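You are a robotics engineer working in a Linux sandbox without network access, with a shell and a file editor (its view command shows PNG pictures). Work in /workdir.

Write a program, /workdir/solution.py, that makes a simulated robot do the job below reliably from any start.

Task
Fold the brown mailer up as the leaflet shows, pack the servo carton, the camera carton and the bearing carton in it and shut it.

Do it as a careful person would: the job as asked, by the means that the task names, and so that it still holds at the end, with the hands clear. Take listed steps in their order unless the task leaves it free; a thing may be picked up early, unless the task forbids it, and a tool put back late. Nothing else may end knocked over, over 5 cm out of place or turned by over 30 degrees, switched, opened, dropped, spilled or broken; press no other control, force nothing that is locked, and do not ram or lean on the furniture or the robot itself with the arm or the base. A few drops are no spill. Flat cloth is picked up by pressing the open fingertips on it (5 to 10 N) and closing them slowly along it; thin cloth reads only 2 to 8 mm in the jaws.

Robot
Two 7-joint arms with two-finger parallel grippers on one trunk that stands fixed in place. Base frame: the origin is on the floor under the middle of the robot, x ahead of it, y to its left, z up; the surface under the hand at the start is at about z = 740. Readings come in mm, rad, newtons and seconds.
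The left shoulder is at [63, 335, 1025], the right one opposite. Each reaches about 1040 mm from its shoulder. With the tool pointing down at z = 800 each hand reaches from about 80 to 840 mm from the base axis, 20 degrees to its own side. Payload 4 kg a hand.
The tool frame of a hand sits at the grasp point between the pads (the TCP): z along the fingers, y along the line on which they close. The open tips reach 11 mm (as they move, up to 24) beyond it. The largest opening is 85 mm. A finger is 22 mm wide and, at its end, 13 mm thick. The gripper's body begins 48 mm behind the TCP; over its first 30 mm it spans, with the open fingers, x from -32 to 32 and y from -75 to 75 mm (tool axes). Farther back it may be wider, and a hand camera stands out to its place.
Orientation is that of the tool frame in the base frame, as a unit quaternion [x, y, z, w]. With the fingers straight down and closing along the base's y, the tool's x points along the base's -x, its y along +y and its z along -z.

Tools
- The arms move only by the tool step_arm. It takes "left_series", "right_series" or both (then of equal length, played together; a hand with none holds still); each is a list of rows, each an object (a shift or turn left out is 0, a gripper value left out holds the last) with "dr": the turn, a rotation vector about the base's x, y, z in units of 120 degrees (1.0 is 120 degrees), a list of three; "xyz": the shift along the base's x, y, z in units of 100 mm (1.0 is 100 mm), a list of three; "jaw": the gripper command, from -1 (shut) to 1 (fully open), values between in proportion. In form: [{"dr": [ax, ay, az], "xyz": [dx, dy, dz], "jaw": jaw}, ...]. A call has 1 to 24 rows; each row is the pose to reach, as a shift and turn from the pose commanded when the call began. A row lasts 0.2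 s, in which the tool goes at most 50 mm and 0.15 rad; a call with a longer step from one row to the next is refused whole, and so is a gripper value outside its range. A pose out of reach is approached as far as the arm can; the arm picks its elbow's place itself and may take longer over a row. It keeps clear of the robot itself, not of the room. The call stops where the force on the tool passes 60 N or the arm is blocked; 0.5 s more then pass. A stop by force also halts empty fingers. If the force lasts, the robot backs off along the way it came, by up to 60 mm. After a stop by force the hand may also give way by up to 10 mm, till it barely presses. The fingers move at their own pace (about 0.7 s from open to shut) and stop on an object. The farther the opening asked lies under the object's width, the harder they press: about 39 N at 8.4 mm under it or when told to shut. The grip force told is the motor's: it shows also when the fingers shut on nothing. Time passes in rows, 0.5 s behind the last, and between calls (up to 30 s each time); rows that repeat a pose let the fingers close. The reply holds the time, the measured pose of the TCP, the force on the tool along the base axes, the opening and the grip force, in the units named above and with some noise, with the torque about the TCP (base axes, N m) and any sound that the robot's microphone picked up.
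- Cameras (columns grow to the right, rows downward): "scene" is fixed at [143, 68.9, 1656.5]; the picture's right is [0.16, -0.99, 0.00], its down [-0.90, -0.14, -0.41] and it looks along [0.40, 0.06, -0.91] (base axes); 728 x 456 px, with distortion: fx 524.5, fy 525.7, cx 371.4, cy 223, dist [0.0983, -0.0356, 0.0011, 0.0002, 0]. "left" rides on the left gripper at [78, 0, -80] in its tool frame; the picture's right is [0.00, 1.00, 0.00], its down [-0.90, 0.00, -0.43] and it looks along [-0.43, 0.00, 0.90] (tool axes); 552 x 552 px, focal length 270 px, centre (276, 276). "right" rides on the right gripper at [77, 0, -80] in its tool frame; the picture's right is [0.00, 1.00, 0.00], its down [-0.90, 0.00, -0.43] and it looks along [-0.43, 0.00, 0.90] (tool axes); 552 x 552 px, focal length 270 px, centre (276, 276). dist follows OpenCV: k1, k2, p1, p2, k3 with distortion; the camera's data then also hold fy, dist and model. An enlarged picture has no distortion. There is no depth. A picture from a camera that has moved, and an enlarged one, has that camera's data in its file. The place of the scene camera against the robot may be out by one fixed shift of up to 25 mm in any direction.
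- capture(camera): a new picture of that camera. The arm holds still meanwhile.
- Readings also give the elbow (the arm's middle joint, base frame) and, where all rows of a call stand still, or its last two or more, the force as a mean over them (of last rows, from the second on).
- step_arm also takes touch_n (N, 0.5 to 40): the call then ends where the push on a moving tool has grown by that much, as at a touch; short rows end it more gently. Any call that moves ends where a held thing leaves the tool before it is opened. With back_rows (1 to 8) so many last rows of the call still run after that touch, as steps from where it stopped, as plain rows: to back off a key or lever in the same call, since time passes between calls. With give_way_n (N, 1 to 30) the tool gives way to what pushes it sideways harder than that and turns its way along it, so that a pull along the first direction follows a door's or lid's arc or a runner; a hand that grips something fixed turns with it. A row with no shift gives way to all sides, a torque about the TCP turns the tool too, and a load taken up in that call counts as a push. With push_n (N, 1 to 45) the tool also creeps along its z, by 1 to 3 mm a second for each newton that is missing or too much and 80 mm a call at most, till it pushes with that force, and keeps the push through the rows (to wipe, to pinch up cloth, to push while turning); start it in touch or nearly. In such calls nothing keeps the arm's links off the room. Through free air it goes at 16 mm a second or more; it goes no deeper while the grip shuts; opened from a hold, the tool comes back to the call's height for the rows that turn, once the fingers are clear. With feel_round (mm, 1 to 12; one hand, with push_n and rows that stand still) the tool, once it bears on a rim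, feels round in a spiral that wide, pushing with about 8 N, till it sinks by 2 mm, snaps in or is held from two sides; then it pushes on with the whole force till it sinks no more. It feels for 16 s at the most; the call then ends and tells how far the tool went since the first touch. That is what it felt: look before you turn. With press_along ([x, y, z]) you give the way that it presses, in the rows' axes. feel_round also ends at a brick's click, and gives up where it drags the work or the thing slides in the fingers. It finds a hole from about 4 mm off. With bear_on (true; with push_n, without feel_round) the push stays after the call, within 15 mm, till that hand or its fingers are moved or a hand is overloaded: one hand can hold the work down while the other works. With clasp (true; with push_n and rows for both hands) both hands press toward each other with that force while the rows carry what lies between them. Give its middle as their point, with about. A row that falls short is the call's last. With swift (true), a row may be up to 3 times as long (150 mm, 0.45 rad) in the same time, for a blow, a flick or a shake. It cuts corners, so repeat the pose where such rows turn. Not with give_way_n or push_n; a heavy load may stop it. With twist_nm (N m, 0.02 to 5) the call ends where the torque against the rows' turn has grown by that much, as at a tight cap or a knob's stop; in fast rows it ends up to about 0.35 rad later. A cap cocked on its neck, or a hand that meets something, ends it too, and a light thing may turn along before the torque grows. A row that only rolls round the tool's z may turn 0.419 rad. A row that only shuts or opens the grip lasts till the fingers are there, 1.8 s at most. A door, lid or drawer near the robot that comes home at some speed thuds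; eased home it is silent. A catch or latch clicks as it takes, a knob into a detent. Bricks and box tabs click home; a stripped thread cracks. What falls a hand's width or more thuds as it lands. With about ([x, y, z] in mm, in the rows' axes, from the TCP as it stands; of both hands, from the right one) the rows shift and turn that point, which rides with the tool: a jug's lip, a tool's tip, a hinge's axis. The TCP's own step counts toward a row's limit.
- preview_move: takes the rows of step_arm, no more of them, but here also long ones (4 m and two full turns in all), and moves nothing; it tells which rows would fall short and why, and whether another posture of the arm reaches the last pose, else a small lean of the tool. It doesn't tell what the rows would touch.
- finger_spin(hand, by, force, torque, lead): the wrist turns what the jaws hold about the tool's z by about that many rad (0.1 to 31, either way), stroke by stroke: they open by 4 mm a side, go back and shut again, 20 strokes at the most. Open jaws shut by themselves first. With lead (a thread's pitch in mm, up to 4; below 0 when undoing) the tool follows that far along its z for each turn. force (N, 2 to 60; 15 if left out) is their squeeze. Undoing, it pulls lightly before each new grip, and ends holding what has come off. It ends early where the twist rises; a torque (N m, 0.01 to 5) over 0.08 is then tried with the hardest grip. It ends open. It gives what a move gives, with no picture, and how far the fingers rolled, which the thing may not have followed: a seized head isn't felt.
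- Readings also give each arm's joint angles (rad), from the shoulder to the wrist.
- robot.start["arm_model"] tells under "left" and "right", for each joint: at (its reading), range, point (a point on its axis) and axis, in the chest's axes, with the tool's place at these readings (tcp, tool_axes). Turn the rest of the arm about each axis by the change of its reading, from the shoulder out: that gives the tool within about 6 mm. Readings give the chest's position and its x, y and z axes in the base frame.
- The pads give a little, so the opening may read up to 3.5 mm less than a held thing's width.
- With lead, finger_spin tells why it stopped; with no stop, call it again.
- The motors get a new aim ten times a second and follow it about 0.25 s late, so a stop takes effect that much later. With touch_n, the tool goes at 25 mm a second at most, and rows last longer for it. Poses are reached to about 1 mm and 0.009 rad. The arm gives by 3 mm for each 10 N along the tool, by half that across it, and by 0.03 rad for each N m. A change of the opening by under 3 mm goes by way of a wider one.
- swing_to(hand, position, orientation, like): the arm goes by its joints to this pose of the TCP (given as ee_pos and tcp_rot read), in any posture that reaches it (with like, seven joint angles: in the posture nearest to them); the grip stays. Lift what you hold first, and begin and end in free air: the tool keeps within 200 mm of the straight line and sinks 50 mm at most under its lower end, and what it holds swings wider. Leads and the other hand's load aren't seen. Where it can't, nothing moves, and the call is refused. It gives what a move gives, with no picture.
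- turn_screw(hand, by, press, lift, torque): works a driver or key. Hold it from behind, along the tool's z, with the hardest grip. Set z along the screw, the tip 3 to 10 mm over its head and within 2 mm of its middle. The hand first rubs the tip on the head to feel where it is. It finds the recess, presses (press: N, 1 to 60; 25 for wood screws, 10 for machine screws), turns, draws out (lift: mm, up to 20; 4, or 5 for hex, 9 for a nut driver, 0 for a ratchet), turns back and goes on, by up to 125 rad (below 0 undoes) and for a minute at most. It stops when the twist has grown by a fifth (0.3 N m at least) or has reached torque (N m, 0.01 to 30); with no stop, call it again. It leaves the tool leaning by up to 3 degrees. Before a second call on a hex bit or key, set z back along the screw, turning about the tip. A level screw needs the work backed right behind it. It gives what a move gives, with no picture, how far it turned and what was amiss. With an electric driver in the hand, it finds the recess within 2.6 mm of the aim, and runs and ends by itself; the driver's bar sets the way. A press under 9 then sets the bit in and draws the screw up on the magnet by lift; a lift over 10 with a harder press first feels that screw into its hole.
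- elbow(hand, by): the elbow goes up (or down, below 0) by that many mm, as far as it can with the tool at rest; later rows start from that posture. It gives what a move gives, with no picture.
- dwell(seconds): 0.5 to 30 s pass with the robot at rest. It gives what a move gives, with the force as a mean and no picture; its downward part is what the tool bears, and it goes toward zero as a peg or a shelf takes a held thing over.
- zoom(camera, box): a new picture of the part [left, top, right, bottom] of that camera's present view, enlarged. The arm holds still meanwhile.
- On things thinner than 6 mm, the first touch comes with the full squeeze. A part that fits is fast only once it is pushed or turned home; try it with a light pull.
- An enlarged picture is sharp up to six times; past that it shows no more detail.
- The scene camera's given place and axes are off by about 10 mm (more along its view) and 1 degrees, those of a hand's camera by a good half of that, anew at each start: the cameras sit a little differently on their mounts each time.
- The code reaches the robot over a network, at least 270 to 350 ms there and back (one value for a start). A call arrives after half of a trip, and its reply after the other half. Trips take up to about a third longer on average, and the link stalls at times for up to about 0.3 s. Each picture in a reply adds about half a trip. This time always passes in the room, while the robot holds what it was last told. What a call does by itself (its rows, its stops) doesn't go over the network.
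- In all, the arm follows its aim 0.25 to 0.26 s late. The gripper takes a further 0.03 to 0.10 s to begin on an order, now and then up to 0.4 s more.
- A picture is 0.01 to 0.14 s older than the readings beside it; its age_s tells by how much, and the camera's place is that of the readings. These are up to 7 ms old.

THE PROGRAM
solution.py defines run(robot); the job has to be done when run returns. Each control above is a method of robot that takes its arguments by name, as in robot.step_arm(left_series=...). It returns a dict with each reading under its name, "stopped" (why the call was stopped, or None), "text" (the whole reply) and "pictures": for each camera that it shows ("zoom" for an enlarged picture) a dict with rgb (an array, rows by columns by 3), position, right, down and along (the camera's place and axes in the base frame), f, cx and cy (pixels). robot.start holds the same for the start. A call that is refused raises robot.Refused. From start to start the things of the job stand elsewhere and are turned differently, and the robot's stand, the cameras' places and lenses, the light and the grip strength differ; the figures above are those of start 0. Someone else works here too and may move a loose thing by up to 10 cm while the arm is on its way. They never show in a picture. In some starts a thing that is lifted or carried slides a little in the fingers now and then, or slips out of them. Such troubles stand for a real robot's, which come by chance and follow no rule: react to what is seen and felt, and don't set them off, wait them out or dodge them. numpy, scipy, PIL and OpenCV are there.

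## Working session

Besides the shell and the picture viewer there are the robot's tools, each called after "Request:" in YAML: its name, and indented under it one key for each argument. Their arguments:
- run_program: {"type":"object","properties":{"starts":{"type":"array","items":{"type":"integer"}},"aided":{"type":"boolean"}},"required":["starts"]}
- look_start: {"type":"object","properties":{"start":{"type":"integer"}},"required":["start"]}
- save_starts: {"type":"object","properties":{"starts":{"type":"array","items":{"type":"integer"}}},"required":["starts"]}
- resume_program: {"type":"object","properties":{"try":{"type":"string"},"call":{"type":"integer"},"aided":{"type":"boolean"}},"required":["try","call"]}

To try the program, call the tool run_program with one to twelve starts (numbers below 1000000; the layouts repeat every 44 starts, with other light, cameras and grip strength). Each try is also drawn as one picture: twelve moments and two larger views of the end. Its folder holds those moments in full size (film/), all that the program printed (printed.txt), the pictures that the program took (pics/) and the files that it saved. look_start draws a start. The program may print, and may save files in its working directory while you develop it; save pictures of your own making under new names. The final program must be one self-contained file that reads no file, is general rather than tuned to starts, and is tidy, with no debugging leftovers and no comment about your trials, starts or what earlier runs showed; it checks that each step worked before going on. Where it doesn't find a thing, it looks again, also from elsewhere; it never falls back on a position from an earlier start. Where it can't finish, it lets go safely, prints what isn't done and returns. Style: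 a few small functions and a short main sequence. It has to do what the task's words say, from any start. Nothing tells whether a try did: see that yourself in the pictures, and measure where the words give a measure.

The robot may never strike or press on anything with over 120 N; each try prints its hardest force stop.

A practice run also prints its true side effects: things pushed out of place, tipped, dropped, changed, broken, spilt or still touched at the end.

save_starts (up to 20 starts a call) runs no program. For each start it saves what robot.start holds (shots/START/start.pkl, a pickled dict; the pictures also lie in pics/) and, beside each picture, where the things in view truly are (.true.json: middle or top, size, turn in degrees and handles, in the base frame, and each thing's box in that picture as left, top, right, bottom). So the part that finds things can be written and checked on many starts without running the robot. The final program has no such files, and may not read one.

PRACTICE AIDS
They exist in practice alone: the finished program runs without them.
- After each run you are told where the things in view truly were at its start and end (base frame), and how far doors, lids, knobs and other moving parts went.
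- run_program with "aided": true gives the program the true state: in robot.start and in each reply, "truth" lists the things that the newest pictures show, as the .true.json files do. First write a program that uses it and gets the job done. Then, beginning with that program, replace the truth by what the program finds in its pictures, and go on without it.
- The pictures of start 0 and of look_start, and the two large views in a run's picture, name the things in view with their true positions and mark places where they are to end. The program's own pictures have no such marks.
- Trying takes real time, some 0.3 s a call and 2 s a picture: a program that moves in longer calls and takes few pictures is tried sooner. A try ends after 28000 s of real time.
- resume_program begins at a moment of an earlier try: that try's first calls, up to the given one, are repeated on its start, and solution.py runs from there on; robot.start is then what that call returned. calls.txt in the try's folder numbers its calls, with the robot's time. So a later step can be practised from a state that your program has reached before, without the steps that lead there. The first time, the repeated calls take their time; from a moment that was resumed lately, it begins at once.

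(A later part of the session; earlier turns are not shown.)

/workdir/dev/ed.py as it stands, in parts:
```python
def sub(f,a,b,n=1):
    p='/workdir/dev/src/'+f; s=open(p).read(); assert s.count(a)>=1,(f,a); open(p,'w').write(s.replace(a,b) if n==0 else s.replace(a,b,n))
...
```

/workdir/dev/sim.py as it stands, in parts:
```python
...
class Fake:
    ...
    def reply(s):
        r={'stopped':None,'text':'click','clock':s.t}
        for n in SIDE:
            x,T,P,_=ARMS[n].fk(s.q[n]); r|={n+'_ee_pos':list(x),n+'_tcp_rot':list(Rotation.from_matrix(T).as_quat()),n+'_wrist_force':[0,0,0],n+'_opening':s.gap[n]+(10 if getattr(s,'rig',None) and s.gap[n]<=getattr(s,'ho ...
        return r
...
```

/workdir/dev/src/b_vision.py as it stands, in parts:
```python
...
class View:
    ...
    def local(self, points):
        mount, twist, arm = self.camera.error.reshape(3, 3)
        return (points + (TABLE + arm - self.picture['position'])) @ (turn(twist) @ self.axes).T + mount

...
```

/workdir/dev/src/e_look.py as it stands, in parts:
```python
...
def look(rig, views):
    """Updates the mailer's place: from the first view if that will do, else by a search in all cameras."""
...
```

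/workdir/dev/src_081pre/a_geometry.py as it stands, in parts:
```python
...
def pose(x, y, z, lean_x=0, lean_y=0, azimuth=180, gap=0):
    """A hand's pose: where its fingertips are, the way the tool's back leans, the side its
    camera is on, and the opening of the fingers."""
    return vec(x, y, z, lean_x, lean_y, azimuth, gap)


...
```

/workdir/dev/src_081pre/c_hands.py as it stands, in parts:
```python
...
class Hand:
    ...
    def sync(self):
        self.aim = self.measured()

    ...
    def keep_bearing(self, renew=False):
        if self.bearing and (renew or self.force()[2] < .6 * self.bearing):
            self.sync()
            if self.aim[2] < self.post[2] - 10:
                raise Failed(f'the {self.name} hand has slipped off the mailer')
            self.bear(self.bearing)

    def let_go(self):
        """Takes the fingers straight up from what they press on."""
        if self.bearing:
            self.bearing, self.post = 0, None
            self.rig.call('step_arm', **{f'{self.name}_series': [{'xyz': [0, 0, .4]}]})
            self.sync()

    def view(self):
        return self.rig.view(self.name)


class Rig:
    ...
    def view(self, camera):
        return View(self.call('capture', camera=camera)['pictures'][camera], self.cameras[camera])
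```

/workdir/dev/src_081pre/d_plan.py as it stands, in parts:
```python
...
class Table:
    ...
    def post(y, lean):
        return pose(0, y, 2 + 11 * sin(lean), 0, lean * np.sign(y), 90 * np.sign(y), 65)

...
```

```bash
cd /workdir && cp -r dev/src dev/src_085 && python3 - <<'E'
import sys; sys.path.insert(0,'dev')
from ed import sub
sub('dev/src/c_hands.py', """            if self.aim[2] < self.post[2] - 10:
                raise Failed""", """            if self.aim[2] < self.post[2] - 10:
                self.let_go()
                raise Failed""")
E
tail -n 3 dev/src/g_fold.py | cat -A | cut -c1-80; head -n 4 dev/src/h_main.py; dev/mk 0: fail=6
```

```text
    hand.rig.mailer.expect({'front': 90, 'back': 90}, 1.5)$
    confirm(hand, 'lid', 92, 85)$
    clear_hands(hand.rig)$
# ---------------------------------------------------------------- the job

def draw_back(hand):
    """Puts a held carton back, opens the fingers, draws them off the work and takes them home."""
1653 lines 05:26Traceback (most recent call last):
  File "<stdin>", line 3, in <module>
  File "/workdir/dev/ed.py", line 2, in sub
    p='/workdir/dev/src/'+f; s=open(p).read(); assert s.count(a)>=1,(f,a); open(p,'w').write(s.replace(a,b) if n==0 else s.replace(a,b,n))
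                               ~~~~^^^
FileNotFoundError: [Errno 2] No such file or directory: '/workdir/dev/src/dev/src/c_hands.py'
```

```bash
cd /workdir && python3 - <<'E'
import sys; sys.path.insert(0,'dev')
from ed import sub
sub('c_hands.py', """            if self.aim[2] < self.post[2] - 10:
                raise Failed""", """            if self.aim[2] < self.post[2] - 10:
                self.let_go()
                raise Failed""")
E
printf '\n\n' >> dev/src/g_fold.py; dev/mk final; diff solution.py dev/final_081.py; dev/mk 0: fail=6
```

```text
1550 lines 05:26
651d650
<                 self.let_go()
1473,1474d1471
< 
< 
1656 lines 05:26
```

Request:
run_program:
  starts: [747,713,724,732,742,709,731,734]
  aided: true

```text
start 747: the program ran to its end; ended at 1317 s after 610 calls; force stops 0; side effects: none; picture: runs/086_start747/film.png
truly, at the start (base frame, mm): brown mailer middle [438.0, 196.0, 741.0], turned -77.0 degrees; servo carton middle [563.0, -21.0, 750.0], turned -115.0 degrees; brown mailer inside top [442.0, 197.0, 742.0], turned -77.0 degrees; camera carton middle [697.0, 122.0, 748.0], turned -16.0 degrees; bearing carton middle [671.0, 11.0, 748.0], turned -73.0 degrees; brown mailer right inner wall middle [481.0, 18.0, 741.0], turned to -0.0 degrees (shut 90.0, open 0.0); brown mailer left back ear middle [492.0, 318.0, 741.0], turned to 0.0 degrees (shut 90.0, open 0.0); brown mailer back wall middle [518.0, 214.0, 741.0], turned to -0.0 degrees (shut 90.0, open 0.0); brown mailer right wall top middle [473.0, 49.0, 741.0], turned to -0.0 degrees (shut 90.0, open 0.0); brown mailer left outer wall middle [411.0, 310.0, 741.0], turned to -0.0 degrees (shut 90.0, open 0.0); brown mailer left wall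 top middle [404.0, 342.0, 741.0], turned to -0.0 degrees (shut 90.0, open 0.0); brown mailer right outer wall middle [466.0, 81.0, 741.0], turned to -0.0 degrees (shut 90.0, open 0.0); brown mailer left lid wing middle [573.0, 330.0, 741.0], turned to 0.0 degrees (shut 90.0, open 0.0); brown mailer right front ear middle [385.0, 73.0, 741.0], turned to -0.0 degrees (shut 90.0, open 0.0); brown mailer lid middle [596.0, 233.0, 741.0], turned to -0.0 degrees (shut 90.0, open 0.0); brown mailer left inner wall middle [396.0, 374.0, 741.0], turned to -0.0 degrees (shut 90.0, open 0.0)
truly, at the end (base frame, mm): brown mailer middle [497.0, 188.0, 741.0], turned -81.0 degrees; pin cap middle [445.0, 568.0, 752.0], turned 90.0 degrees; brown mailer left wall top middle [484.0, 271.0, 802.0], turned to 85.7 degrees (shut 90.0, open 0.0); pin cap middle [510.0, 568.0, 752.0], turned 90.0 degrees; brown mailer right wall top middle [509.0, 104.0, 802.0], turned to 83.5 degrees (shut 90.0, open 0.0); brown mailer left front ear middle [455.0, 267.0, 770.0], turned to 89.4 degrees (shut 90.0, open 0.0); brown mailer left outer wall middle [483.0, 274.0, 772.0], turned to 89.6 degrees (shut 90.0, open 0.0); brown mailer right front ear middle [480.0, 100.0, 770.0], turned to 89.4 degrees (shut 90.0, open 0.0); brown mailer left inner wall middle [484.0, 268.0, 773.0], turned to 93.6 degrees (shut 90.0, open 0.0); brown mailer right outer wall middle [510.0, 102.0, 772.0], turned to 89.6 degrees (shut 90.0, open 0.0); gear arm middle [510.0, 645.0, 757.0], turned -90.0 degrees; brown mailer right lid wing middle [509.0, 112.0, 777.0], turned to 90.5 degrees (shut 90.0, open 0.0); brown mailer right inner wall middle [509.0, 108.0, 773.0], turned to 95.8 degrees (shut 90.0, open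 0.0); blue lead middle [521.0, -265.0, 742.0]; parts board middle [560.0, 620.0, 747.0], turned -90.0 degrees; brown mailer lid middle [497.0, 188.0, 800.0], turned to 91.1 degrees (shut 90.0, open 0.0)
truly, parts that move: brown mailer right inner wall turns from 90 (shut) to 0 (open) degrees: -0 at the start, -0 to 128.9 on the way, 95.8 at the end; brown mailer left back ear turns from 90 (shut) to 0 (open) degrees: 0 at the start, -0.9 to 141.7 on the way, 90.6 at the end; brown mailer back wall turns from 90 (shut) to 0 (open) degrees: -0 at the start, -0.1 to 92.4 on the way, 91.2 at the end; brown mailer right wall top turns from 90 (shut) to 0 (open) degrees: -0 at the start, -3.6 to 88.5 on the way, 83.5 at the end; brown mailer left outer wall turns from 90 (shut) to 0 (open) degrees: -0 at the start, -0 to 90.5 on the way, 89.6 at the end; brown mailer left wall top turns from 90 (shut) to 0 (open) degrees: -0 at the start, -3.7 to 86.3 on the way, 85.7 at the end; brown mailer right outer wall turns from 90 (shut) to 0 (open) degrees: -0 at the start, -1.5 to 90.5 on the way, 89.6 at the end; brown mailer left lid wing turns from 90 (shut) to 0 (open) degrees: 0 at the start, 0 to 160.9 on the way, 89 at the end
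The mailer is folded, packed and shut.

start 713: the program ran to its end; ended at 1303 s after 628 calls; force stops 1, the hardest at 60 N; side effects: none; picture: runs/086_start713/film.png
truly, at the start (base frame, mm): brown mailer middle [345.0, 175.0, 741.0], turned -127.0 degrees; servo carton middle [452.0, -59.0, 750.0], turned -147.0 degrees; brown mailer inside top [348.0, 173.0, 742.0], turned -127.0 degrees; camera carton middle [535.0, -111.0, 748.0], turned 174.0 degrees; bearing carton middle [606.0, -52.0, 748.0], turned 29.0 degrees; brown mailer left inner wall middle [454.0, 322.0, 741.0], turned to -0.0 degrees (shut 90.0, open 0.0); brown mailer left wall top middle [435.0, 296.0, 741.0], turned to -0.0 degrees (shut 90.0, open 0.0); brown mailer tuck flap middle [537.0, 33.0, 741.0], turned to -0.0 degrees (shut 90.0, open 0.0); brown mailer right lid wing middle [416.0, -1.0, 741.0], turned to 0.0 degrees (shut 90.0, open 0.0); brown mailer left outer wall middle [415.0, 270.0, 741.0], turned to -0.0 degrees (shut 90.0, open 0.0); gear cover middle [488.0, 478.0, 756.0], turned -90.0 degrees; brown mailer left back ear middle [473.0, 213.0, 741.0], turned to 0.0 degrees (shut 90.0, open 0.0); brown mailer left front ear middle [344.0, 308.0, 741.0], turned to -0.0 degrees (shut 90.0, open 0.0); blue plug middle [479.0, -335.0, 745.0], turned -90.0 degrees; pin cap middle [360.0, 468.0, 752.0], turned 90.0 degrees; brown mailer lid middle [475.0, 79.0, 741.0], turned to -0.0 degrees (shut 90.0, open 0.0)
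truly, at the end (base frame, mm): pin cap middle [360.0, 468.0, 752.0], turned 90.0 degrees; gear arm middle [360.0, 545.0, 757.0], turned -90.0 degrees; pin cap middle [295.0, 468.0, 752.0], turned 90.0 degrees; claw link middle [295.0, 545.0, 757.0], turned -90.0 degrees; parts board middle [410.0, 520.0, 747.0], turned -90.0 degrees; gear cover middle [488.0, 478.0, 756.0], turned -90.0 degrees; right claw finger middle [482.0, 562.0, 764.0], turned -90.0 degrees; brown mailer right wall top middle [497.0, 67.0, 802.0], turned to 84.7 degrees (shut 90.0, open 0.0); brown mailer right front ear middle [468.0, 60.0, 770.0], turned to 89.4 degrees (shut 90.0, open 0.0); brown mailer right lid wing middle [495.0, 74.0, 778.0], turned to 90.5 degrees (shut 90.0, open 0.0); brown mailer right outer wall middle [497.0, 64.0, 772.0], turned to 89.6 degrees (shut 90.0, open 0.0); brown mailer right inner wall middle [496.0, 70.0, 773.0], turned to 94.5 degrees (shut 90.0, open 0.0); brown mailer left wall top middle [460.0, 231.0, 802.0], turned to 87.7 degrees (shut 90.0, open 0.0); brown mailer lid middle [478.0, 149.0, 801.0], turned to 90.2 degrees (shut 90.0, open 0.0); brown mailer tuck flap middle [430.0, 138.0, 772.0], turned to 89.4 degrees (shut 90.0, open 0.0); brown mailer front wall middle [428.0, 138.0, 771.0], turned to 89.2 degrees (shut 90.0, open 0.0)
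truly, parts that move: brown mailer left inner wall turns from 90 (shut) to 0 (open) degrees: -0 at the start, -0 to 125.4 on the way, 91.7 at the end; brown mailer left wall top turns from 90 (shut) to 0 (open) degrees: -0 at the start, -3 to 88.3 on the way, 87.7 at the end; brown mailer tuck flap turns from 90 (shut) to 0 (open) degrees: -0 at the start, -36.6 to 115.1 on the way, 89.4 at the end; brown mailer right lid wing turns from 90 (shut) to 0 (open) degrees: 0 at the start, 0 to 165.1 on the way, 90.5 at the end; brown mailer left outer wall turns from 90 (shut) to 0 (open) degrees: -0 at the start, -0.1 to 90.5 on the way, 89.5 at the end; brown mailer left back ear turns from 90 (shut) to 0 (open) degrees: 0 at the start, -0.9 to 143.8 on the way, 91.2 at the end; brown mailer left front ear turns from 90 (shut) to 0 (open) degrees: -0 at the start, -10.5 to 149 on the way, 89.4 at the end; brown mailer lid turns from 90 (shut) to 0 (open) degrees: -0 at the start, -0.3 to 90.5 on the way, 90.2 at the end
The mailer is folded, packed and shut.

start 724: the program ran to its end; ended at 1362 s after 651 calls; force stops 1, the hardest at 60 N; side effects: none; picture: runs/086_start724/film.png
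truly, at the start (base frame, mm): brown mailer middle [353.0, 103.0, 741.0], turned -56.0 degrees; servo carton middle [520.0, -96.0, 750.0], turned -19.0 degrees; brown mailer inside top [356.0, 105.0, 742.0], turned -56.0 degrees; camera carton middle [569.0, -3.0, 748.0], turned 44.0 degrees; bearing carton middle [298.0, -78.0, 748.0], turned 168.0 degrees; brown mailer right inner wall middle [455.0, -49.0, 741.0], turned to -0.0 degrees (shut 90.0, open 0.0); brown mailer right wall top middle [437.0, -22.0, 741.0], turned to -0.0 degrees (shut 90.0, open 0.0); brown mailer right outer wall middle [419.0, 5.0, 741.0], turned to -0.0 degrees (shut 90.0, open 0.0); brown mailer back wall middle [421.0, 148.0, 741.0], turned to -0.0 degrees (shut 90.0, open 0.0); brown mailer lid middle [487.0, 193.0, 741.0], turned to -0.0 degrees (shut 90.0, open 0.0); brown mailer right back ear middle [479.0, 59.0, 741.0], turned to 0.0 degrees (shut 90.0, open 0.0); blue plug middle [479.0, -335.0, 745.0], turned -90.0 degrees; brown mailer left back ear middle [360.0, 236.0, 741.0], turned to 0.0 degrees (shut 90.0, open 0.0); brown mailer right front ear middle [346.0, -30.0, 741.0], turned to -0.0 degrees (shut 90.0, open 0.0); brown mailer left lid wing middle [432.0, 276.0, 741.0], turned to 0.0 degrees (shut 90.0, open 0.0); brown mailer right lid wing middle [543.0, 111.0, 741.0], turned to 0.0 degrees (shut 90.0, open 0.0)
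truly, at the end (base frame, mm): brown mailer middle [467.0, 125.0, 741.0], turned -84.0 degrees; pin cap middle [360.0, 468.0, 752.0], turned 90.0 degrees; gear arm middle [360.0, 545.0, 757.0], turned -90.0 degrees; pin cap middle [295.0, 468.0, 752.0], turned 90.0 degrees; brown mailer right wall top middle [476.0, 41.0, 802.0], turned to 86.8 degrees (shut 90.0, open 0.0); claw link middle [295.0, 545.0, 757.0], turned -90.0 degrees; parts board middle [410.0, 520.0, 747.0], turned -90.0 degrees; gear cover middle [488.0, 478.0, 756.0], turned -90.0 degrees; brown mailer right front ear middle [448.0, 38.0, 770.0], turned to 89.5 degrees (shut 90.0, open 0.0); right claw finger middle [482.0, 562.0, 764.0], turned -90.0 degrees; brown mailer right lid wing middle [477.0, 48.0, 778.0], turned to 90.1 degrees (shut 90.0, open 0.0); brown mailer right outer wall middle [477.0, 38.0, 772.0], turned to 89.6 degrees (shut 90.0, open 0.0); brown mailer right inner wall middle [476.0, 44.0, 773.0], turned to 92.5 degrees (shut 90.0, open 0.0); brown mailer lid middle [468.0, 125.0, 800.0], turned to 91.9 degrees (shut 90.0, open 0.0); brown mailer front wall middle [416.0, 119.0, 771.0], turned to 90.6 degrees (shut 90.0, open 0.0); brown mailer tuck flap middle [419.0, 119.0, 772.0], turned to 87.7 degrees (shut 90.0, open 0.0)
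truly, parts that move: brown mailer right inner wall turns from 90 (shut) to 0 (open) degrees: -0 at the start, -0 to 126.2 on the way, 92.5 at the end; brown mailer right wall top turns from 90 (shut) to 0 (open) degrees: -0 at the start, -2.9 to 88.8 on the way, 86.8 at the end; brown mailer right outer wall turns from 90 (shut) to 0 (open) degrees: -0 at the start, -4.8 to 90.6 on the way, 89.6 at the end; brown mailer back wall turns from 90 (shut) to 0 (open) degrees: -0 at the start, -0.1 to 92.4 on the way, 89.9 at the end; brown mailer lid turns from 90 (shut) to 0 (open) degrees: -0 at the start, -0.1 to 91.9 on the way, 91.9 at the end; brown mailer right back ear turns from 90 (shut) to 0 (open) degrees: 0 at the start, -8.2 to 150.3 on the way, 89.4 at the end; brown mailer left back ear turns from 90 (shut) to 0 (open) degrees: 0 at the start, -1.4 to 149.4 on the way, 89.5 at the end; brown mailer right front ear turns from 90 (shut) to 0 (open) degrees: -0 at the start, -4.6 to 148 on the way, 89.5 at the end
put_in: the camera carton is not in the fingers
The mailer is folded, packed and shut.

start 732: the program ran to its end; ended at 1307 s after 607 calls; force stops 0; side effects: none; picture: runs/086_start732/film.png
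truly, at the start (base frame, mm): brown mailer middle [341.0, 150.0, 741.0], turned -82.0 degrees; servo carton middle [405.0, -146.0, 750.0], turned -21.0 degrees; brown mailer inside top [345.0, 151.0, 742.0], turned -82.0 degrees; camera carton middle [543.0, -81.0, 748.0], turned -109.0 degrees; bearing carton middle [596.0, -161.0, 748.0], turned 108.0 degrees; blue plug middle [478.0, -385.0, 745.0], turned -90.0 degrees; blue plug middle [478.0, -445.0, 745.0], turned -90.0 degrees; blue lead middle [371.0, -415.0, 742.0]; wiring chart middle [746.0, -475.0, 864.0], turned -90.0 degrees; brown mailer left lid wing middle [488.0, 271.0, 741.0], turned to 0.0 degrees (shut 90.0, open 0.0); brown mailer lid middle [501.0, 172.0, 741.0], turned to -0.0 degrees (shut 90.0, open 0.0); brown mailer left back ear middle [406.0, 267.0, 741.0], turned to 0.0 degrees (shut 90.0, open 0.0); red plug middle [479.0, -524.0, 746.0], turned -90.0 degrees; brown mailer back wall middle [422.0, 161.0, 741.0], turned to -0.0 degrees (shut 90.0, open 0.0); brown mailer tuck flap middle [577.0, 183.0, 741.0], turned to -0.0 degrees (shut 90.0, open 0.0); gear cover middle [488.0, 428.0, 756.0], turned -90.0 degrees
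truly, at the end (base frame, mm): brown mailer middle [474.0, 138.0, 741.0], turned -80.0 degrees; gear arm middle [360.0, 495.0, 757.0], turned -90.0 degrees; pin cap middle [360.0, 418.0, 752.0], turned 90.0 degrees; claw link middle [295.0, 495.0, 757.0], turned -90.0 degrees; parts board middle [410.0, 470.0, 747.0], turned -90.0 degrees; pin cap middle [295.0, 418.0, 752.0], turned 90.0 degrees; right claw finger middle [482.0, 512.0, 764.0], turned -90.0 degrees; gear cover middle [488.0, 428.0, 756.0], turned -90.0 degrees; brown mailer right wall top middle [489.0, 54.0, 802.0], turned to 87.0 degrees (shut 90.0, open 0.0); brown mailer right front ear middle [461.0, 49.0, 770.0], turned to 89.4 degrees (shut 90.0, open 0.0); brown mailer right lid wing middle [489.0, 61.0, 778.0], turned to 89.0 degrees (shut 90.0, open 0.0); brown mailer right outer wall middle [490.0, 52.0, 772.0], turned to 89.6 degrees (shut 90.0, open 0.0); brown mailer right inner wall middle [489.0, 58.0, 773.0], turned to 92.3 degrees (shut 90.0, open 0.0); brown mailer lid middle [475.0, 138.0, 800.0], turned to 91.5 degrees (shut 90.0, open 0.0); brown mailer left wall top middle [459.0, 221.0, 802.0], turned to 85.6 degrees (shut 90.0, open 0.0); brown mailer front wall middle [424.0, 128.0, 771.0], turned to 89.8 degrees (shut 90.0, open 0.0)
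truly, parts that move: brown mailer left lid wing turns from 90 (shut) to 0 (open) degrees: 0 at the start, 0 to 162 on the way, 89.2 at the end; brown mailer lid turns from 90 (shut) to 0 (open) degrees: -0 at the start, -0.9 to 91.6 on the way, 91.5 at the end; brown mailer left back ear turns from 90 (shut) to 0 (open) degrees: 0 at the start, -0.8 to 144.6 on the way, 90.9 at the end; brown mailer back wall turns from 90 (shut) to 0 (open) degrees: -0 at the start, -0.1 to 141.9 on the way, 90.6 at the end; brown mailer tuck flap turns from 90 (shut) to 0 (open) degrees: -0 at the start, -36.4 to 115.5 on the way, 88 at the end; brown mailer left inner wall turns from 90 (shut) to 0 (open) degrees: -0 at the start, -0 to 126.2 on the way, 93.7 at the end; brown mailer right inner wall turns from 90 (shut) to 0 (open) degrees: -0 at the start, -0 to 127.4 on the way, 92.3 at the end; brown mailer right wall top turns from 90 (shut) to 0 (open) degrees: -0 at the start, -3.7 to 89.5 on the way, 87 at the end
The mailer is folded, packed and shut.

start 742: the program ran to its end; ended at 1334 s after 611 calls; force stops 0; side effects: none; picture: runs/086_start742/film.png
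truly, at the start (base frame, mm): brown mailer middle [447.0, 71.0, 741.0], turned -74.0 degrees; servo carton middle [470.0, -198.0, 750.0], turned -14.0 degrees; brown mailer inside top [450.0, 72.0, 742.0], turned -74.0 degrees; camera carton middle [765.0, -127.0, 748.0], turned 114.0 degrees; bearing carton middle [591.0, -87.0, 748.0], turned -78.0 degrees; brown mailer back wall middle [525.0, 94.0, 741.0], turned to -0.0 degrees (shut 90.0, open 0.0); brown mailer left back ear middle [493.0, 196.0, 741.0], turned to 0.0 degrees (shut 90.0, open 0.0); blue plug middle [578.0, -385.0, 745.0], turned -90.0 degrees; brown mailer lid middle [602.0, 116.0, 741.0], turned to -0.0 degrees (shut 90.0, open 0.0); brown mailer left lid wing middle [574.0, 212.0, 741.0], turned to 0.0 degrees (shut 90.0, open 0.0); brown mailer left outer wall middle [414.0, 184.0, 741.0], turned to -0.0 degrees (shut 90.0, open 0.0); brown mailer left wall top middle [404.0, 215.0, 741.0], turned to -0.0 degrees (shut 90.0, open 0.0); blue lead middle [471.0, -415.0, 742.0]; blue plug middle [578.0, -445.0, 745.0], turned -90.0 degrees; brown mailer tuck flap middle [675.0, 138.0, 741.0], turned to -0.0 degrees (shut 90.0, open 0.0); brown mailer right back ear middle [553.0, -9.0, 741.0], turned to 0.0 degrees (shut 90.0, open 0.0)
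truly, at the end (base frame, mm): claw link middle [395.0, 495.0, 757.0], turned -90.0 degrees; pin cap middle [395.0, 418.0, 752.0], turned 90.0 degrees; gear arm middle [460.0, 495.0, 757.0], turned -90.0 degrees; pin cap middle [460.0, 418.0, 752.0], turned 90.0 degrees; brown mailer right wall top middle [489.0, 57.0, 802.0], turned to 88.9 degrees (shut 90.0, open 0.0); brown mailer right front ear middle [461.0, 51.0, 770.0], turned to 89.4 degrees (shut 90.0, open 0.0); parts board middle [510.0, 470.0, 747.0], turned -90.0 degrees; brown mailer right lid wing middle [488.0, 66.0, 779.0], turned to 92.4 degrees (shut 90.0, open 0.0); brown mailer right outer wall middle [490.0, 55.0, 772.0], turned to 89.5 degrees (shut 90.0, open 0.0); brown mailer right inner wall middle [489.0, 61.0, 772.0], turned to 90.4 degrees (shut 90.0, open 0.0); brown mailer lid middle [472.0, 140.0, 801.0], turned to 89.9 degrees (shut 90.0, open 0.0); brown mailer left wall top middle [453.0, 223.0, 802.0], turned to 83.9 degrees (shut 90.0, open 0.0); brown mailer tuck flap middle [423.0, 130.0, 774.0], turned to 89.8 degrees (shut 90.0, open 0.0); right claw finger middle [582.0, 512.0, 764.0], turned -90.0 degrees; brown mailer front wall middle [421.0, 129.0, 771.0], turned to 89.8 degrees (shut 90.0, open 0.0); gear cover middle [588.0, 428.0, 756.0], turned -90.0 degrees
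truly, parts that move: brown mailer back wall turns from 90 (shut) to 0 (open) degrees: -0 at the start, -0.1 to 92.4 on the way, 90.5 at the end; brown mailer left back ear turns from 90 (shut) to 0 (open) degrees: 0 at the start, -1 to 146.3 on the way, 90.9 at the end; brown mailer lid turns from 90 (shut) to 0 (open) degrees: -0 at the start, -0 to 90 on the way, 89.9 at the end; brown mailer left lid wing turns from 90 (shut) to 0 (open) degrees: 0 at the start, 0 to 165.2 on the way, 92 at the end; brown mailer left outer wall turns from 90 (shut) to 0 (open) degrees: -0 at the start, -0 to 90.5 on the way, 89.6 at the end; brown mailer left wall top turns from 90 (shut) to 0 (open) degrees: -0 at the start, -2.9 to 88 on the way, 83.9 at the end; brown mailer tuck flap turns from 90 (shut) to 0 (open) degrees: -0 at the start, -35.5 to 113.2 on the way, 89.8 at the end; brown mailer right back ear turns from 90 (shut) to 0 (open) degrees: 0 at the start, -8.1 to 147 on the way, 89.5 at the end
The mailer is folded, packed and shut.

start 709: the program ran to its end; ended at 1311 s after 625 calls; force stops 0; side effects: none; picture: runs/086_start709/film.png
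truly, at the start (base frame, mm): brown mailer middle [410.0, 283.0, 741.0], turned -107.0 degrees; servo carton middle [442.0, -26.0, 750.0], turned -147.0 degrees; brown mailer inside top [413.0, 282.0, 742.0], turned -107.0 degrees; camera carton middle [710.0, -7.0, 748.0], turned 25.0 degrees; bearing carton middle [563.0, 28.0, 748.0], turned -55.0 degrees; brown mailer left wall top middle [453.0, 427.0, 741.0], turned to -0.0 degrees (shut 90.0, open 0.0); brown mailer left back ear middle [517.0, 362.0, 741.0], turned to 0.0 degrees (shut 90.0, open 0.0); brown mailer left inner wall middle [462.0, 458.0, 741.0], turned to -0.0 degrees (shut 90.0, open 0.0); brown mailer left outer wall middle [444.0, 396.0, 741.0], turned to -0.0 degrees (shut 90.0, open 0.0); brown mailer right inner wall middle [357.0, 108.0, 741.0], turned to -0.0 degrees (shut 90.0, open 0.0); brown mailer left lid wing middle [594.0, 332.0, 741.0], turned to 0.0 degrees (shut 90.0, open 0.0); brown mailer right wall top middle [366.0, 139.0, 741.0], turned to -0.0 degrees (shut 90.0, open 0.0); brown mailer left front ear middle [364.0, 408.0, 741.0], turned to -0.0 degrees (shut 90.0, open 0.0); gear cover middle [538.0, 578.0, 756.0], turned -90.0 degrees; brown mailer back wall middle [488.0, 260.0, 741.0], turned to -0.0 degrees (shut 90.0, open 0.0); pin cap middle [410.0, 568.0, 752.0], turned 90.0 degrees
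truly, at the end (base frame, mm): pin cap middle [345.0, 568.0, 752.0], turned 90.0 degrees; pin cap middle [410.0, 568.0, 752.0], turned 90.0 degrees; brown mailer left wall top middle [473.0, 267.0, 802.0], turned to 82.0 degrees (shut 90.0, open 0.0); claw link middle [345.0, 645.0, 757.0], turned -90.0 degrees; gear arm middle [410.0, 645.0, 757.0], turned -90.0 degrees; brown mailer right wall top middle [504.0, 101.0, 802.0], turned to 86.5 degrees (shut 90.0, open 0.0); blue lead middle [421.0, -265.0, 742.0]; parts board middle [460.0, 620.0, 747.0], turned -90.0 degrees; gear cover middle [538.0, 578.0, 756.0], turned -90.0 degrees; brown mailer left front ear middle [445.0, 262.0, 770.0], turned to 89.5 degrees (shut 90.0, open 0.0); brown mailer left outer wall middle [473.0, 270.0, 772.0], turned to 89.6 degrees (shut 90.0, open 0.0); brown mailer right front ear middle [476.0, 96.0, 770.0], turned to 89.5 degrees (shut 90.0, open 0.0); brown mailer left inner wall middle [474.0, 264.0, 773.0], turned to 97.2 degrees (shut 90.0, open 0.0); brown mailer left lid wing middle [477.0, 259.0, 778.0], turned to 91.7 degrees (shut 90.0, open 0.0); brown mailer right outer wall middle [505.0, 98.0, 772.0], turned to 89.6 degrees (shut 90.0, open 0.0); brown mailer right lid wing middle [505.0, 108.0, 777.0], turned to 90.2 degrees (shut 90.0, open 0.0)
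truly, parts that move: brown mailer left wall top turns from 90 (shut) to 0 (open) degrees: -0 at the start, -3.2 to 86 on the way, 82 at the end; brown mailer left back ear turns from 90 (shut) to 0 (open) degrees: 0 at the start, -0.9 to 152.5 on the way, 90.7 at the end; brown mailer left inner wall turns from 90 (shut) to 0 (open) degrees: -0 at the start, -0 to 127.5 on the way, 97.2 at the end; brown mailer left outer wall turns from 90 (shut) to 0 (open) degrees: -0 at the start, -0.1 to 90.5 on the way, 89.6 at the end; brown mailer right inner wall turns from 90 (shut) to 0 (open) degrees: -0 at the start, -0 to 127 on the way, 92.8 at the end; brown mailer left lid wing turns from 90 (shut) to 0 (open) degrees: 0 at the start, 0 to 165 on the way, 91.7 at the end; brown mailer right wall top turns from 90 (shut) to 0 (open) degrees: -0 at the start, -3.5 to 89 on the way, 86.5 at the end; brown mailer left front ear turns from 90 (shut) to 0 (open) degrees: -0 at the start, -11.1 to 150.8 on the way, 89.5 at the end
The mailer is folded, packed and shut.

start 731: the program ran to its end; ended at 1304 s after 600 calls; force stops 0; side effects: none; picture: runs/086_start731/film.png
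truly, at the start (base frame, mm): brown mailer middle [356.0, 193.0, 741.0], turned -109.0 degrees; servo carton middle [527.0, -50.0, 750.0], turned 88.0 degrees; brown mailer inside top [360.0, 192.0, 742.0], turned -109.0 degrees; camera carton middle [595.0, -126.0, 748.0], turned -103.0 degrees; bearing carton middle [688.0, -102.0, 748.0], turned 107.0 degrees; brown mailer left back ear middle [466.0, 268.0, 741.0], turned to 0.0 degrees (shut 90.0, open 0.0); brown mailer left lid wing middle [541.0, 235.0, 741.0], turned to 0.0 degrees (shut 90.0, open 0.0); blue plug middle [528.0, -335.0, 745.0], turned -90.0 degrees; brown mailer left inner wall middle [415.0, 366.0, 741.0], turned to -0.0 degrees (shut 90.0, open 0.0); gear cover middle [538.0, 478.0, 756.0], turned -90.0 degrees; brown mailer left wall top middle [404.0, 335.0, 741.0], turned to -0.0 degrees (shut 90.0, open 0.0); brown mailer left outer wall middle [394.0, 304.0, 741.0], turned to -0.0 degrees (shut 90.0, open 0.0); pin cap middle [410.0, 468.0, 752.0], turned 90.0 degrees; blue lead middle [421.0, -365.0, 742.0]; blue plug middle [528.0, -395.0, 745.0], turned -90.0 degrees; brown mailer lid middle [509.0, 141.0, 741.0], turned to -0.0 degrees (shut 90.0, open 0.0)
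truly, at the end (base frame, mm): pin cap middle [345.0, 468.0, 752.0], turned 90.0 degrees; pin cap middle [410.0, 468.0, 752.0], turned 90.0 degrees; claw link middle [345.0, 545.0, 757.0], turned -90.0 degrees; gear arm middle [410.0, 545.0, 757.0], turned -90.0 degrees; parts board middle [460.0, 520.0, 747.0], turned -90.0 degrees; brown mailer right wall top middle [497.0, 67.0, 802.0], turned to 86.2 degrees (shut 90.0, open 0.0); brown mailer right front ear middle [469.0, 61.0, 770.0], turned to 89.4 degrees (shut 90.0, open 0.0); gear cover middle [538.0, 478.0, 756.0], turned -90.0 degrees; right claw finger middle [532.0, 562.0, 764.0], turned -90.0 degrees; brown mailer right outer wall middle [498.0, 64.0, 772.0], turned to 89.6 degrees (shut 90.0, open 0.0); brown mailer right lid wing middle [497.0, 74.0, 778.0], turned to 91.3 degrees (shut 90.0, open 0.0); brown mailer right inner wall middle [497.0, 70.0, 773.0], turned to 93.1 degrees (shut 90.0, open 0.0); brown mailer left wall top middle [463.0, 232.0, 802.0], turned to 85.1 degrees (shut 90.0, open 0.0); brown mailer lid middle [481.0, 149.0, 800.0], turned to 91.7 degrees (shut 90.0, open 0.0); brown mailer front wall middle [430.0, 139.0, 771.0], turned to 90.2 degrees (shut 90.0, open 0.0); brown mailer tuck flap middle [433.0, 139.0, 771.0], turned to 87.8 degrees (shut 90.0, open 0.0)
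truly, parts that move: brown mailer left back ear turns from 90 (shut) to 0 (open) degrees: 0 at the start, -1.4 to 145.1 on the way, 91.1 at the end; brown mailer left lid wing turns from 90 (shut) to 0 (open) degrees: 0 at the start, 0 to 164.4 on the way, 90.3 at the end; brown mailer left inner wall turns from 90 (shut) to 0 (open) degrees: -0 at the start, -0 to 124.9 on the way, 94.2 at the end; brown mailer left wall top turns from 90 (shut) to 0 (open) degrees: -0 at the start, -3.2 to 87.6 on the way, 85.1 at the end; brown mailer left outer wall turns from 90 (shut) to 0 (open) degrees: -0 at the start, -0 to 90.6 on the way, 89.6 at the end; brown mailer lid turns from 90 (shut) to 0 (open) degrees: -0 at the start, -0.5 to 91.8 on the way, 91.7 at the end; brown mailer right inner wall turns from 90 (shut) to 0 (open) degrees: -0 at the start, -0 to 125.2 on the way, 93.1 at the end; brown mailer left front ear turns from 90 (shut) to 0 (open) degrees: -0 at the start, -8.6 to 150.5 on the way, 89.4 at the end
The mailer is folded, packed and shut.

start 734: the program ran to its end; ended at 1343 s after 623 calls; force stops 0; side effects: none; picture: runs/086_start734/film.png
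truly, at the start (base frame, mm): brown mailer middle [389.0, 200.0, 741.0], turned -102.0 degrees; servo carton middle [575.0, 24.0, 750.0], turned 80.0 degrees; brown mailer inside top [393.0, 199.0, 742.0], turned -102.0 degrees; camera carton middle [517.0, -84.0, 748.0], turned -168.0 degrees; bearing carton middle [394.0, -68.0, 748.0], turned 114.0 degrees; brown mailer right inner wall middle [352.0, 21.0, 741.0], turned to -0.0 degrees (shut 90.0, open 0.0); brown mailer right back ear middle [446.0, 79.0, 741.0], turned to 0.0 degrees (shut 90.0, open 0.0); brown mailer right wall top middle [359.0, 53.0, 741.0], turned to -0.0 degrees (shut 90.0, open 0.0); brown mailer right lid wing middle [528.0, 69.0, 741.0], turned to 0.0 degrees (shut 90.0, open 0.0); brown mailer right outer wall middle [365.0, 85.0, 741.0], turned to -0.0 degrees (shut 90.0, open 0.0); brown mailer left back ear middle [490.0, 288.0, 741.0], turned to 0.0 degrees (shut 90.0, open 0.0); brown mailer left outer wall middle [414.0, 315.0, 741.0], turned to -0.0 degrees (shut 90.0, open 0.0); brown mailer left wall top middle [420.0, 347.0, 741.0], turned to -0.0 degrees (shut 90.0, open 0.0); brown mailer left inner wall middle [427.0, 379.0, 741.0], turned to -0.0 degrees (shut 90.0, open 0.0); blue plug middle [528.0, -285.0, 745.0], turned -90.0 degrees; brown mailer back wall middle [469.0, 183.0, 741.0], turned to -0.0 degrees (shut 90.0, open 0.0)
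truly, at the end (base frame, mm): brown mailer middle [500.0, 191.0, 741.0], turned -84.0 degrees; pin cap middle [345.0, 518.0, 752.0], turned 90.0 degrees; pin cap middle [410.0, 518.0, 752.0], turned 90.0 degrees; claw link middle [345.0, 595.0, 757.0], turned -90.0 degrees; gear arm middle [410.0, 595.0, 757.0], turned -90.0 degrees; parts board middle [460.0, 570.0, 747.0], turned -90.0 degrees; brown mailer left wall top middle [491.0, 275.0, 802.0], turned to 82.9 degrees (shut 90.0, open 0.0); gear cover middle [538.0, 528.0, 756.0], turned -90.0 degrees; brown mailer right wall top middle [510.0, 107.0, 802.0], turned to 83.8 degrees (shut 90.0, open 0.0); brown mailer left front ear middle [462.0, 272.0, 770.0], turned to 89.4 degrees (shut 90.0, open 0.0); brown mailer left outer wall middle [491.0, 278.0, 772.0], turned to 89.6 degrees (shut 90.0, open 0.0); brown mailer left lid wing middle [493.0, 267.0, 779.0], turned to 92.1 degrees (shut 90.0, open 0.0); right claw finger middle [532.0, 612.0, 764.0], turned -90.0 degrees; brown mailer left inner wall middle [491.0, 272.0, 773.0], turned to 96.4 degrees (shut 90.0, open 0.0); brown mailer right front ear middle [481.0, 104.0, 770.0], turned to 89.5 degrees (shut 90.0, open 0.0); brown mailer right outer wall middle [510.0, 104.0, 772.0], turned to 89.6 degrees (shut 90.0, open 0.0)
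truly, parts that move: brown mailer right inner wall turns from 90 (shut) to 0 (open) degrees: -0 at the start, -0 to 127.1 on the way, 95.5 at the end; brown mailer right back ear turns from 90 (shut) to 0 (open) degrees: 0 at the start, -8.5 to 147.4 on the way, 89.5 at the end; brown mailer right wall top turns from 90 (shut) to 0 (open) degrees: -0 at the start, -3.2 to 89.1 on the way, 83.8 at the end; brown mailer right lid wing turns from 90 (shut) to 0 (open) degrees: 0 at the start, 0 to 163.3 on the way, 91 at the end; brown mailer right outer wall turns from 90 (shut) to 0 (open) degrees: -0 at the start, -3.4 to 90.5 on the way, 89.6 at the end; brown mailer left back ear turns from 90 (shut) to 0 (open) degrees: 0 at the start, -1 to 142.6 on the way, 90.1 at the end; brown mailer left outer wall turns from 90 (shut) to 0 (open) degrees: -0 at the start, -0 to 90.6 on the way, 89.6 at the end; brown mailer left wall top turns from 90 (shut) to 0 (open) degrees: -0 at the start, -2.9 to 86.8 on the way, 82.9 at the end
The mailer is folded, packed and shut.
```

```bash
cd /workdir && for s in 713 724; do echo == $s; grep -E -B3 -A3 "STOP|FAILED" <(grep -v "  fit" runs/086_start$s/log.txt) | cut -c1-220; done; echo; echo ALL; for d in runs/0[5-8]*_start*; do [ -f $d/log.txt ] && awk -v d=$(basename $d) '/STEP/{s=$3" "$4" "$5} /STOP/ && !/touch|as much as was asked/{print d, s, substr($0,1,60), substr($0,length($0)-62)}' $d/log.txt; done | tail -n 40 | sed -E 's/ +/ /g'
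```

```text
== 713
#269  confirm back 84 | Fr 86/77 Ba 84/84 Li 1/7 LFE 88/88 LBE 85/90 RFE 89/88 RBE 86/88
#269 STEP 12 raise_side right t=572 05:34:35
#280  confirm right inner 22 | Fr 86/86 Ba 84/82 Li 1/7 LFE 88/88 LBE 85/88 RFE 89/88 RBE 86/88 RO 6/-0 RI 21/22
#288 STOP stopped in row 4 (left hand): the force on the tool passed its limit at 60 N (the readings are from  [-7 15  3] F[0 1 4] [ -10 -113   88] F[ 0 -2  0]
#294  confirm right outer 43 | Fr 86/77 Ba 83/84 Li 1/6 LFE 88/88 LBE 85/90 RFE 89/88 RBE 87/88 RO 42/43 RI 25/20
#294 STEP 13 raise_side left t=618 05:35:23
#314  confirm left inner 28 | Fr 86/86 Ba 83/82 Li 1/7 LFE 88/88 LI 26/28 RFE 89/88 RBE 86/88 RO 42/42
== 724
#266  confirm back 84 | Fr 84/80 Ba 84/84 Li 1/7 LFE 89/88 LBE 88/88 RFE 87/88 RBE 89/88
#266 STEP 12 raise_side right t=578 05:34:52
#277  confirm right inner 24 | Fr 84/86 Ba 84/82 Li 1/7 LFE 89/88 LBE 88/88 RFE 87/88 RBE 89/88 RI 23/24
#285 STOP stopped in row 4 (left hand): the force on the tool passed its limit at 60 N (the readings are from  [-7 13  4] F[-2  0  4] [ -10 -115   90] F[0 0 0]
#291  confirm right outer 43 | Fr 83/84 Ba 83/84 Li 1/6 LFE 89/88 LBE 88/88 RFE 87/88 RBE 89/88 RO 43/43 RI 25/26
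#291 STEP 13 raise_side left t=624 05:35:39
#310  confirm left inner 29 | Fr 83/86 Ba 83/82 Li 1/7 LFE 89/88 LBE 88/88 LI 27/29 RFE 87/88 RBE 89/88 RO 43/42
--
#429   carton camera [649. -81.   9.] err [0. 0. 0.] ('in', array([ 160.1, -230.2,    8. ]), 0)
#431   carton camera [648.  -81.    7.5] err [-1.   0.  -1.5] ('in', array([ 160.1, -230.2,    8. ]), 0)
#438 held-stop
#438 FAILED the camera carton is not in the fingers [-20 219 141] F[-1  0 -1] [ -96 -149   47] F[0 0 0] [-61.  57. -93. 114.  52.  71. 124.] [  5.  65. -80. 117.  85.  76.  66.]
#450   carton camera [434. -70.   6.] err [ 0.  0. -1.] ('in', array([ -51.9, -193.1,    8. ]), 0)
#452   carton camera [434.  -70.    7.5] err [0.  0.  0.5] ('in', array([ -51.9, -193.1,    8. ]), 0)
#454   carton camera [434.  -70.    7.5] err [0.  0.  0.5] ('in', array([ -51.9, -193.1,    8. ]), 0)

ALL
053_start21 2 raise_front t=62 #32 STOP stopped in row 5 (right hand): the force on the too -1., -1.])) (array([ 31., -18., 2.]), array([ 0., -1., 2.]))
054_start0 5 raise_back left #136 STOP stopped in row 4 (right hand): the force on the to readings are from [-25 182 266] F[0 0 0] [ 4 -9 3] F[-2 -3 11]
054_start43 2 raise_front t=159 #79 STOP stopped in row 4 (left hand): the force on the tool re from [34 20 2] F[ 0 1 27] [-119 -29 -2] F[-10 -4 2]
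054_start43 2 raise_front t=159 #108 STOP stopped in row 6 (left hand): the force on the too s are from [32 19 2] F[-5 -3 48] [-121 -29 -1] F[-5 -3 0]
058_start0 5 raise_back left #137 STOP stopped in row 3 (right hand): the force on the to dings are from [272 14 -1] F[ 0 -1 0] [ 2 -9 2] F[-1 -2 5]
059_start29 14 lock_side left #377 STOP stopped in row 3 (left hand): the force on the too ings are from [29 76 39] F[-18 -9 57] [ 4 -7 3] F[ 3 0 24]
059_start43 5 raise_back left #168 STOP stopped in row 2 (right hand): the force on the to dings are from [272 10 0] F[-1 0 1] [ 5 -7 3] F[-2 -1 5]
059_start43 12 raise_side right #330 STOP stopped in row 4 (left hand): the force on the too ings are from [-2 16 4] F[0 0 3] [ -10 -112 90] F[-1 0 0]
060_start22 5 raise_back left #131 STOP stopped in row 3 (right hand): the force on the to readings are from [274 13 -2] F[0 0 0] [ 6 -9 3] F[ 0 -1 1]
060_start24 12 raise_side right #283 STOP stopped in row 4 (left hand): the force on the too s are from [-2 14 2] F[-1 1 4] [ -8 -113 92] F[ 0 -1 1]
060_start43 2 raise_front t=182 #110 STOP stopped in row 3 (right hand): the force on the to dings are from [-117 32 -4] F[0 0 1] [ 39 -16 2] F[1 0 5]
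060_start43 5 raise_back left #173 STOP stopped in row 3 (right hand): the force on the to readings are from [272 16 0] F[ 0 -1 1] [ 4 -7 2] F[0 0 4]
065_start25 2 raise_front t=130 #78 STOP stopped in row 4 (left hand): the force on the tool eadings are from [33 22 2] F[0 0 4] [-120 -29 3] F[0 0 0]
065_start8 5 raise_back left #148 STOP stopped in row 2 (right hand): the force on the to readings are from [276 12 -1] F[0 0 0] [ 5 -7 2] F[-1 0 1]
066_start10 2 raise_front t=148 #94 STOP stopped in row 5 (left hand): the force on the tool eadings are from [30 18 2] F[0 1 4] [-135 -31 29] F[0 1 0]
066_start10 2 raise_front t=148 #124 STOP stopped in row 6 (left hand): the force on the too ings are from [37 19 1] F[-1 0 4] [-135 -30 29] F[0 0 0]
066_start10 5 raise_back left #204 STOP stopped in row 3 (right hand): the force on the to readings are from [278 14 -1] F[0 1 0] [ 5 -7 2] F[ 0 -1 2]
066_start25 2 raise_front t=131 #78 STOP stopped in row 3 (left hand): the force on the tool ings are from [32 21 2] F[-1 1 4] [-121 -28 0] F[0 0 0]
066_start25 5 raise_back left #151 STOP stopped in row 2 (right hand): the force on the to readings are from [277 11 0] F[0 0 2] [ 6 -8 2] F[-1 -1 5]
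066_start29 5 raise_back left #120 STOP stopped in row 5 (right hand): the force on the to dings are from [271 13 5] F[-1 1 0] [ 5 -9 2] F[ 0 -1 3]
066_start38 5 raise_back left #134 STOP stopped in row 3 (right hand): the force on the to dings are from [275 12 0] F[ 0 -1 2] [ 4 -7 1] F[-1 0 0]
067_start15 5 raise_back left #135 STOP stopped in row 3 (right hand): the force on the to readings are from [276 12 0] F[-1 0 0] [ 4 -7 3] F[1 1 1]
067_start38 2 raise_front t=128 #78 STOP stopped in row 3 (right hand): the force on the too dings are from [-115 30 0] F[0 0 1] [ 36 -19 3] F[0 1 1]
067_start54 2 raise_front t=153 #126 STOP stopped in row 5 (left hand): the force on the too ings are from [31 20 1] F[ 0 0 -2] [-122 -29 3] F[0 0 1]
067_start69 2 raise_front t=152 #96 STOP stopped in row 3 (left hand): the force on the tool s are from [32 18 3] F[-2 1 11] [-122 -31 0] F[ 0 -1 -1]
069_start12 2 raise_front t=156 #91 STOP stopped in row 3 (left hand): the force on the tool s are from [ 34 -29 4] F[0 3 4] [-119 -30 -1] F[ 0 -1 3]
070_start22 5 raise_back left #130 STOP stopped in row 3 (right hand): the force on the to readings are from [275 11 -1] F[0 1 0] [ 4 13 4] F[ 0 -1 4]
070_start22 12 raise_side right #267 STOP stopped in row 4 (left hand): the force on the too ings are from [-7 15 3] F[-1 2 3] [ -11 -113 93] F[0 0 0]
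070_start23 2 raise_front t=137 #82 STOP stopped in row 4 (left hand): the force on the tool from [ 34 -28 4] F[-2 7 34] [-119 -29 -2] F[-15 -1 5]
071_start21 5 raise_back left #99 STOP stopped in row 4 (right hand): the force on the too dings are from [275 12 -1] F[17 -1 2] [ 3 13 3] F[-7 -9 36]
072_start2 13 raise_side left #304 STOP stopped in row 3 (right hand): the force on the to dings are from [ -9 111 92] F[0 0 0] [ -6 -12 4] F[ 0 -1 3]
074_start38 5 raise_back left #133 STOP stopped in row 3 (right hand): the force on the to dings are from [278 11 0] F[-1 0 1] [ 3 12 4] F[ 0 -1 4]
076_start132 12 raise_side right #265 STOP stopped in row 4 (left hand): the force on the too ings are from [-9 15 4] F[-2 1 4] [ -9 -112 91] F[0 0 1]
086_start713 12 raise_side right #288 STOP stopped in row 4 (left hand): the force on the too ings are from [-7 15 3] F[0 1 4] [ -10 -113 88] F[ 0 -2 0]
086_start724 12 raise_side right #285 STOP stopped in row 4 (left hand): the force on the too ings are from [-7 13 4] F[-2 0 4] [ -10 -115 90] F[0 0 0]
```

```bash
cd /workdir && grep STEP runs/086_start747/log.txt | tail -n 2; cat > dev/x747.py <<'E'

_sq = square_ends
def square_ends(hand):
    if not hasattr(D, 'once'):
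        D.once = 1; rig = hand.rig; l = hand.other
        l.bearing, l.post = 30, pose(-15, 92, 61, 0, 18, 90, 40); l.aim[6] = 40; hand.aim[6] = 0; l.sync(); hand.sync()
        log('TEXT', rig.reply['text'][:900])
        log('AT', local(l), local(hand), rig.mailer.spot)
        v = [hand.view(), l.view(), rig.view('scene')]
        look(rig, v)
        log('AT', local(l), local(hand), rig.mailer.spot)
        l.keep_bearing()
    _sq(hand)
E
k=$(grep STEP runs/086_start747/log.txt | tail -n 1 | awk '{print $3}'); dev/mk $k: from=086_start747 extra=dev/x747.py
```

```text
#550 STEP 24 shut right t=1165 05:42:58
#571 STEP 25 square_ends right t=1205 05:43:41
resume 086_start747 call 571
1669 lines 05:46
```

Request:
resume_program:
  try: "085_start747"
  call: 591
  aided: true

```text
start 747: the program ran to its end; ended at 1372 s after 48 calls; force stops 0; side effects: none; picture: runs/087_start747/film.png
truly, at the start (base frame, mm): brown mailer middle [438.0, 196.0, 741.0], turned -77.0 degrees; servo carton middle [563.0, -21.0, 750.0], turned -115.0 degrees; brown mailer inside top [442.0, 197.0, 742.0], turned -77.0 degrees; camera carton middle [697.0, 122.0, 748.0], turned -16.0 degrees; bearing carton middle [671.0, 11.0, 748.0], turned -73.0 degrees; brown mailer right inner wall middle [481.0, 18.0, 741.0], turned to -0.0 degrees (shut 90.0, open 0.0); brown mailer left back ear middle [492.0, 318.0, 741.0], turned to 0.0 degrees (shut 90.0, open 0.0); brown mailer back wall middle [518.0, 214.0, 741.0], turned to -0.0 degrees (shut 90.0, open 0.0); brown mailer right wall top middle [473.0, 49.0, 741.0], turned to -0.0 degrees (shut 90.0, open 0.0); brown mailer left outer wall middle [411.0, 310.0, 741.0], turned to -0.0 degrees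 (shut 90.0, open 0.0); brown mailer left wall top middle [404.0, 342.0, 741.0], turned to -0.0 degrees (shut 90.0, open 0.0); brown mailer right outer wall middle [466.0, 81.0, 741.0], turned to -0.0 degrees (shut 90.0, open 0.0); brown mailer left lid wing middle [573.0, 330.0, 741.0], turned to 0.0 degrees (shut 90.0, open 0.0); brown mailer right front ear middle [385.0, 73.0, 741.0], turned to -0.0 degrees (shut 90.0, open 0.0); brown mailer lid middle [596.0, 233.0, 741.0], turned to -0.0 degrees (shut 90.0, open 0.0); brown mailer left inner wall middle [396.0, 374.0, 741.0], turned to -0.0 degrees (shut 90.0, open 0.0)
truly, at the end (base frame, mm): brown mailer middle [497.0, 190.0, 741.0], turned -82.0 degrees; pin cap middle [445.0, 568.0, 752.0], turned 90.0 degrees; brown mailer left wall top middle [485.0, 273.0, 802.0], turned to 84.4 degrees (shut 90.0, open 0.0); pin cap middle [510.0, 568.0, 752.0], turned 90.0 degrees; claw link middle [445.0, 645.0, 757.0], turned -90.0 degrees; brown mailer right wall top middle [510.0, 106.0, 802.0], turned to 83.1 degrees (shut 90.0, open 0.0); brown mailer left front ear middle [456.0, 269.0, 770.0], turned to 89.4 degrees (shut 90.0, open 0.0); brown mailer left outer wall middle [484.0, 276.0, 772.0], turned to 89.6 degrees (shut 90.0, open 0.0); brown mailer right front ear middle [481.0, 102.0, 770.0], turned to 89.4 degrees (shut 90.0, open 0.0); brown mailer left inner wall middle [485.0, 270.0, 773.0], turned to 94.9 degrees (shut 90.0, open 0.0); gear arm middle [510.0, 645.0, 757.0], turned -90.0 degrees; brown mailer right outer wall middle [510.0, 103.0, 772.0], turned to 89.6 degrees (shut 90.0, open 0.0); brown mailer right lid wing middle [509.0, 113.0, 778.0], turned to 89.7 degrees (shut 90.0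, open 0.0); brown mailer right inner wall middle [509.0, 110.0, 773.0], turned to 96.1 degrees (shut 90.0, open 0.0); blue lead middle [521.0, -265.0, 742.0]; parts board middle [560.0, 620.0, 747.0], turned -90.0 degrees
truly, parts that move: brown mailer right inner wall turns from 90 (shut) to 0 (open) degrees: -0 at the start, -0 to 128.1 on the way, 96.1 at the end; brown mailer left back ear turns from 90 (shut) to 0 (open) degrees: 0 at the start, -1 to 144.8 on the way, 89.5 at the end; brown mailer back wall turns from 90 (shut) to 0 (open) degrees: -0 at the start, -0 to 92.4 on the way, 91.3 at the end; brown mailer right wall top turns from 90 (shut) to 0 (open) degrees: -0 at the start, -3.1 to 88.2 on the way, 83.1 at the end; brown mailer left outer wall turns from 90 (shut) to 0 (open) degrees: -0 at the start, -0.1 to 90.5 on the way, 89.6 at the end; brown mailer left wall top turns from 90 (shut) to 0 (open) degrees: -0 at the start, -3.7 to 85.7 on the way, 84.4 at the end; brown mailer right outer wall turns from 90 (shut) to 0 (open) degrees: -0 at the start, -1 to 90.6 on the way, 89.6 at the end; brown mailer left lid wing turns from 90 (shut) to 0 (open) degrees: 0 at the start, 0 to 162.4 on the way, 89.2 at the end
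square_ends: the left hand has slipped off the mailer
The mailer is folded, packed and shut.
```

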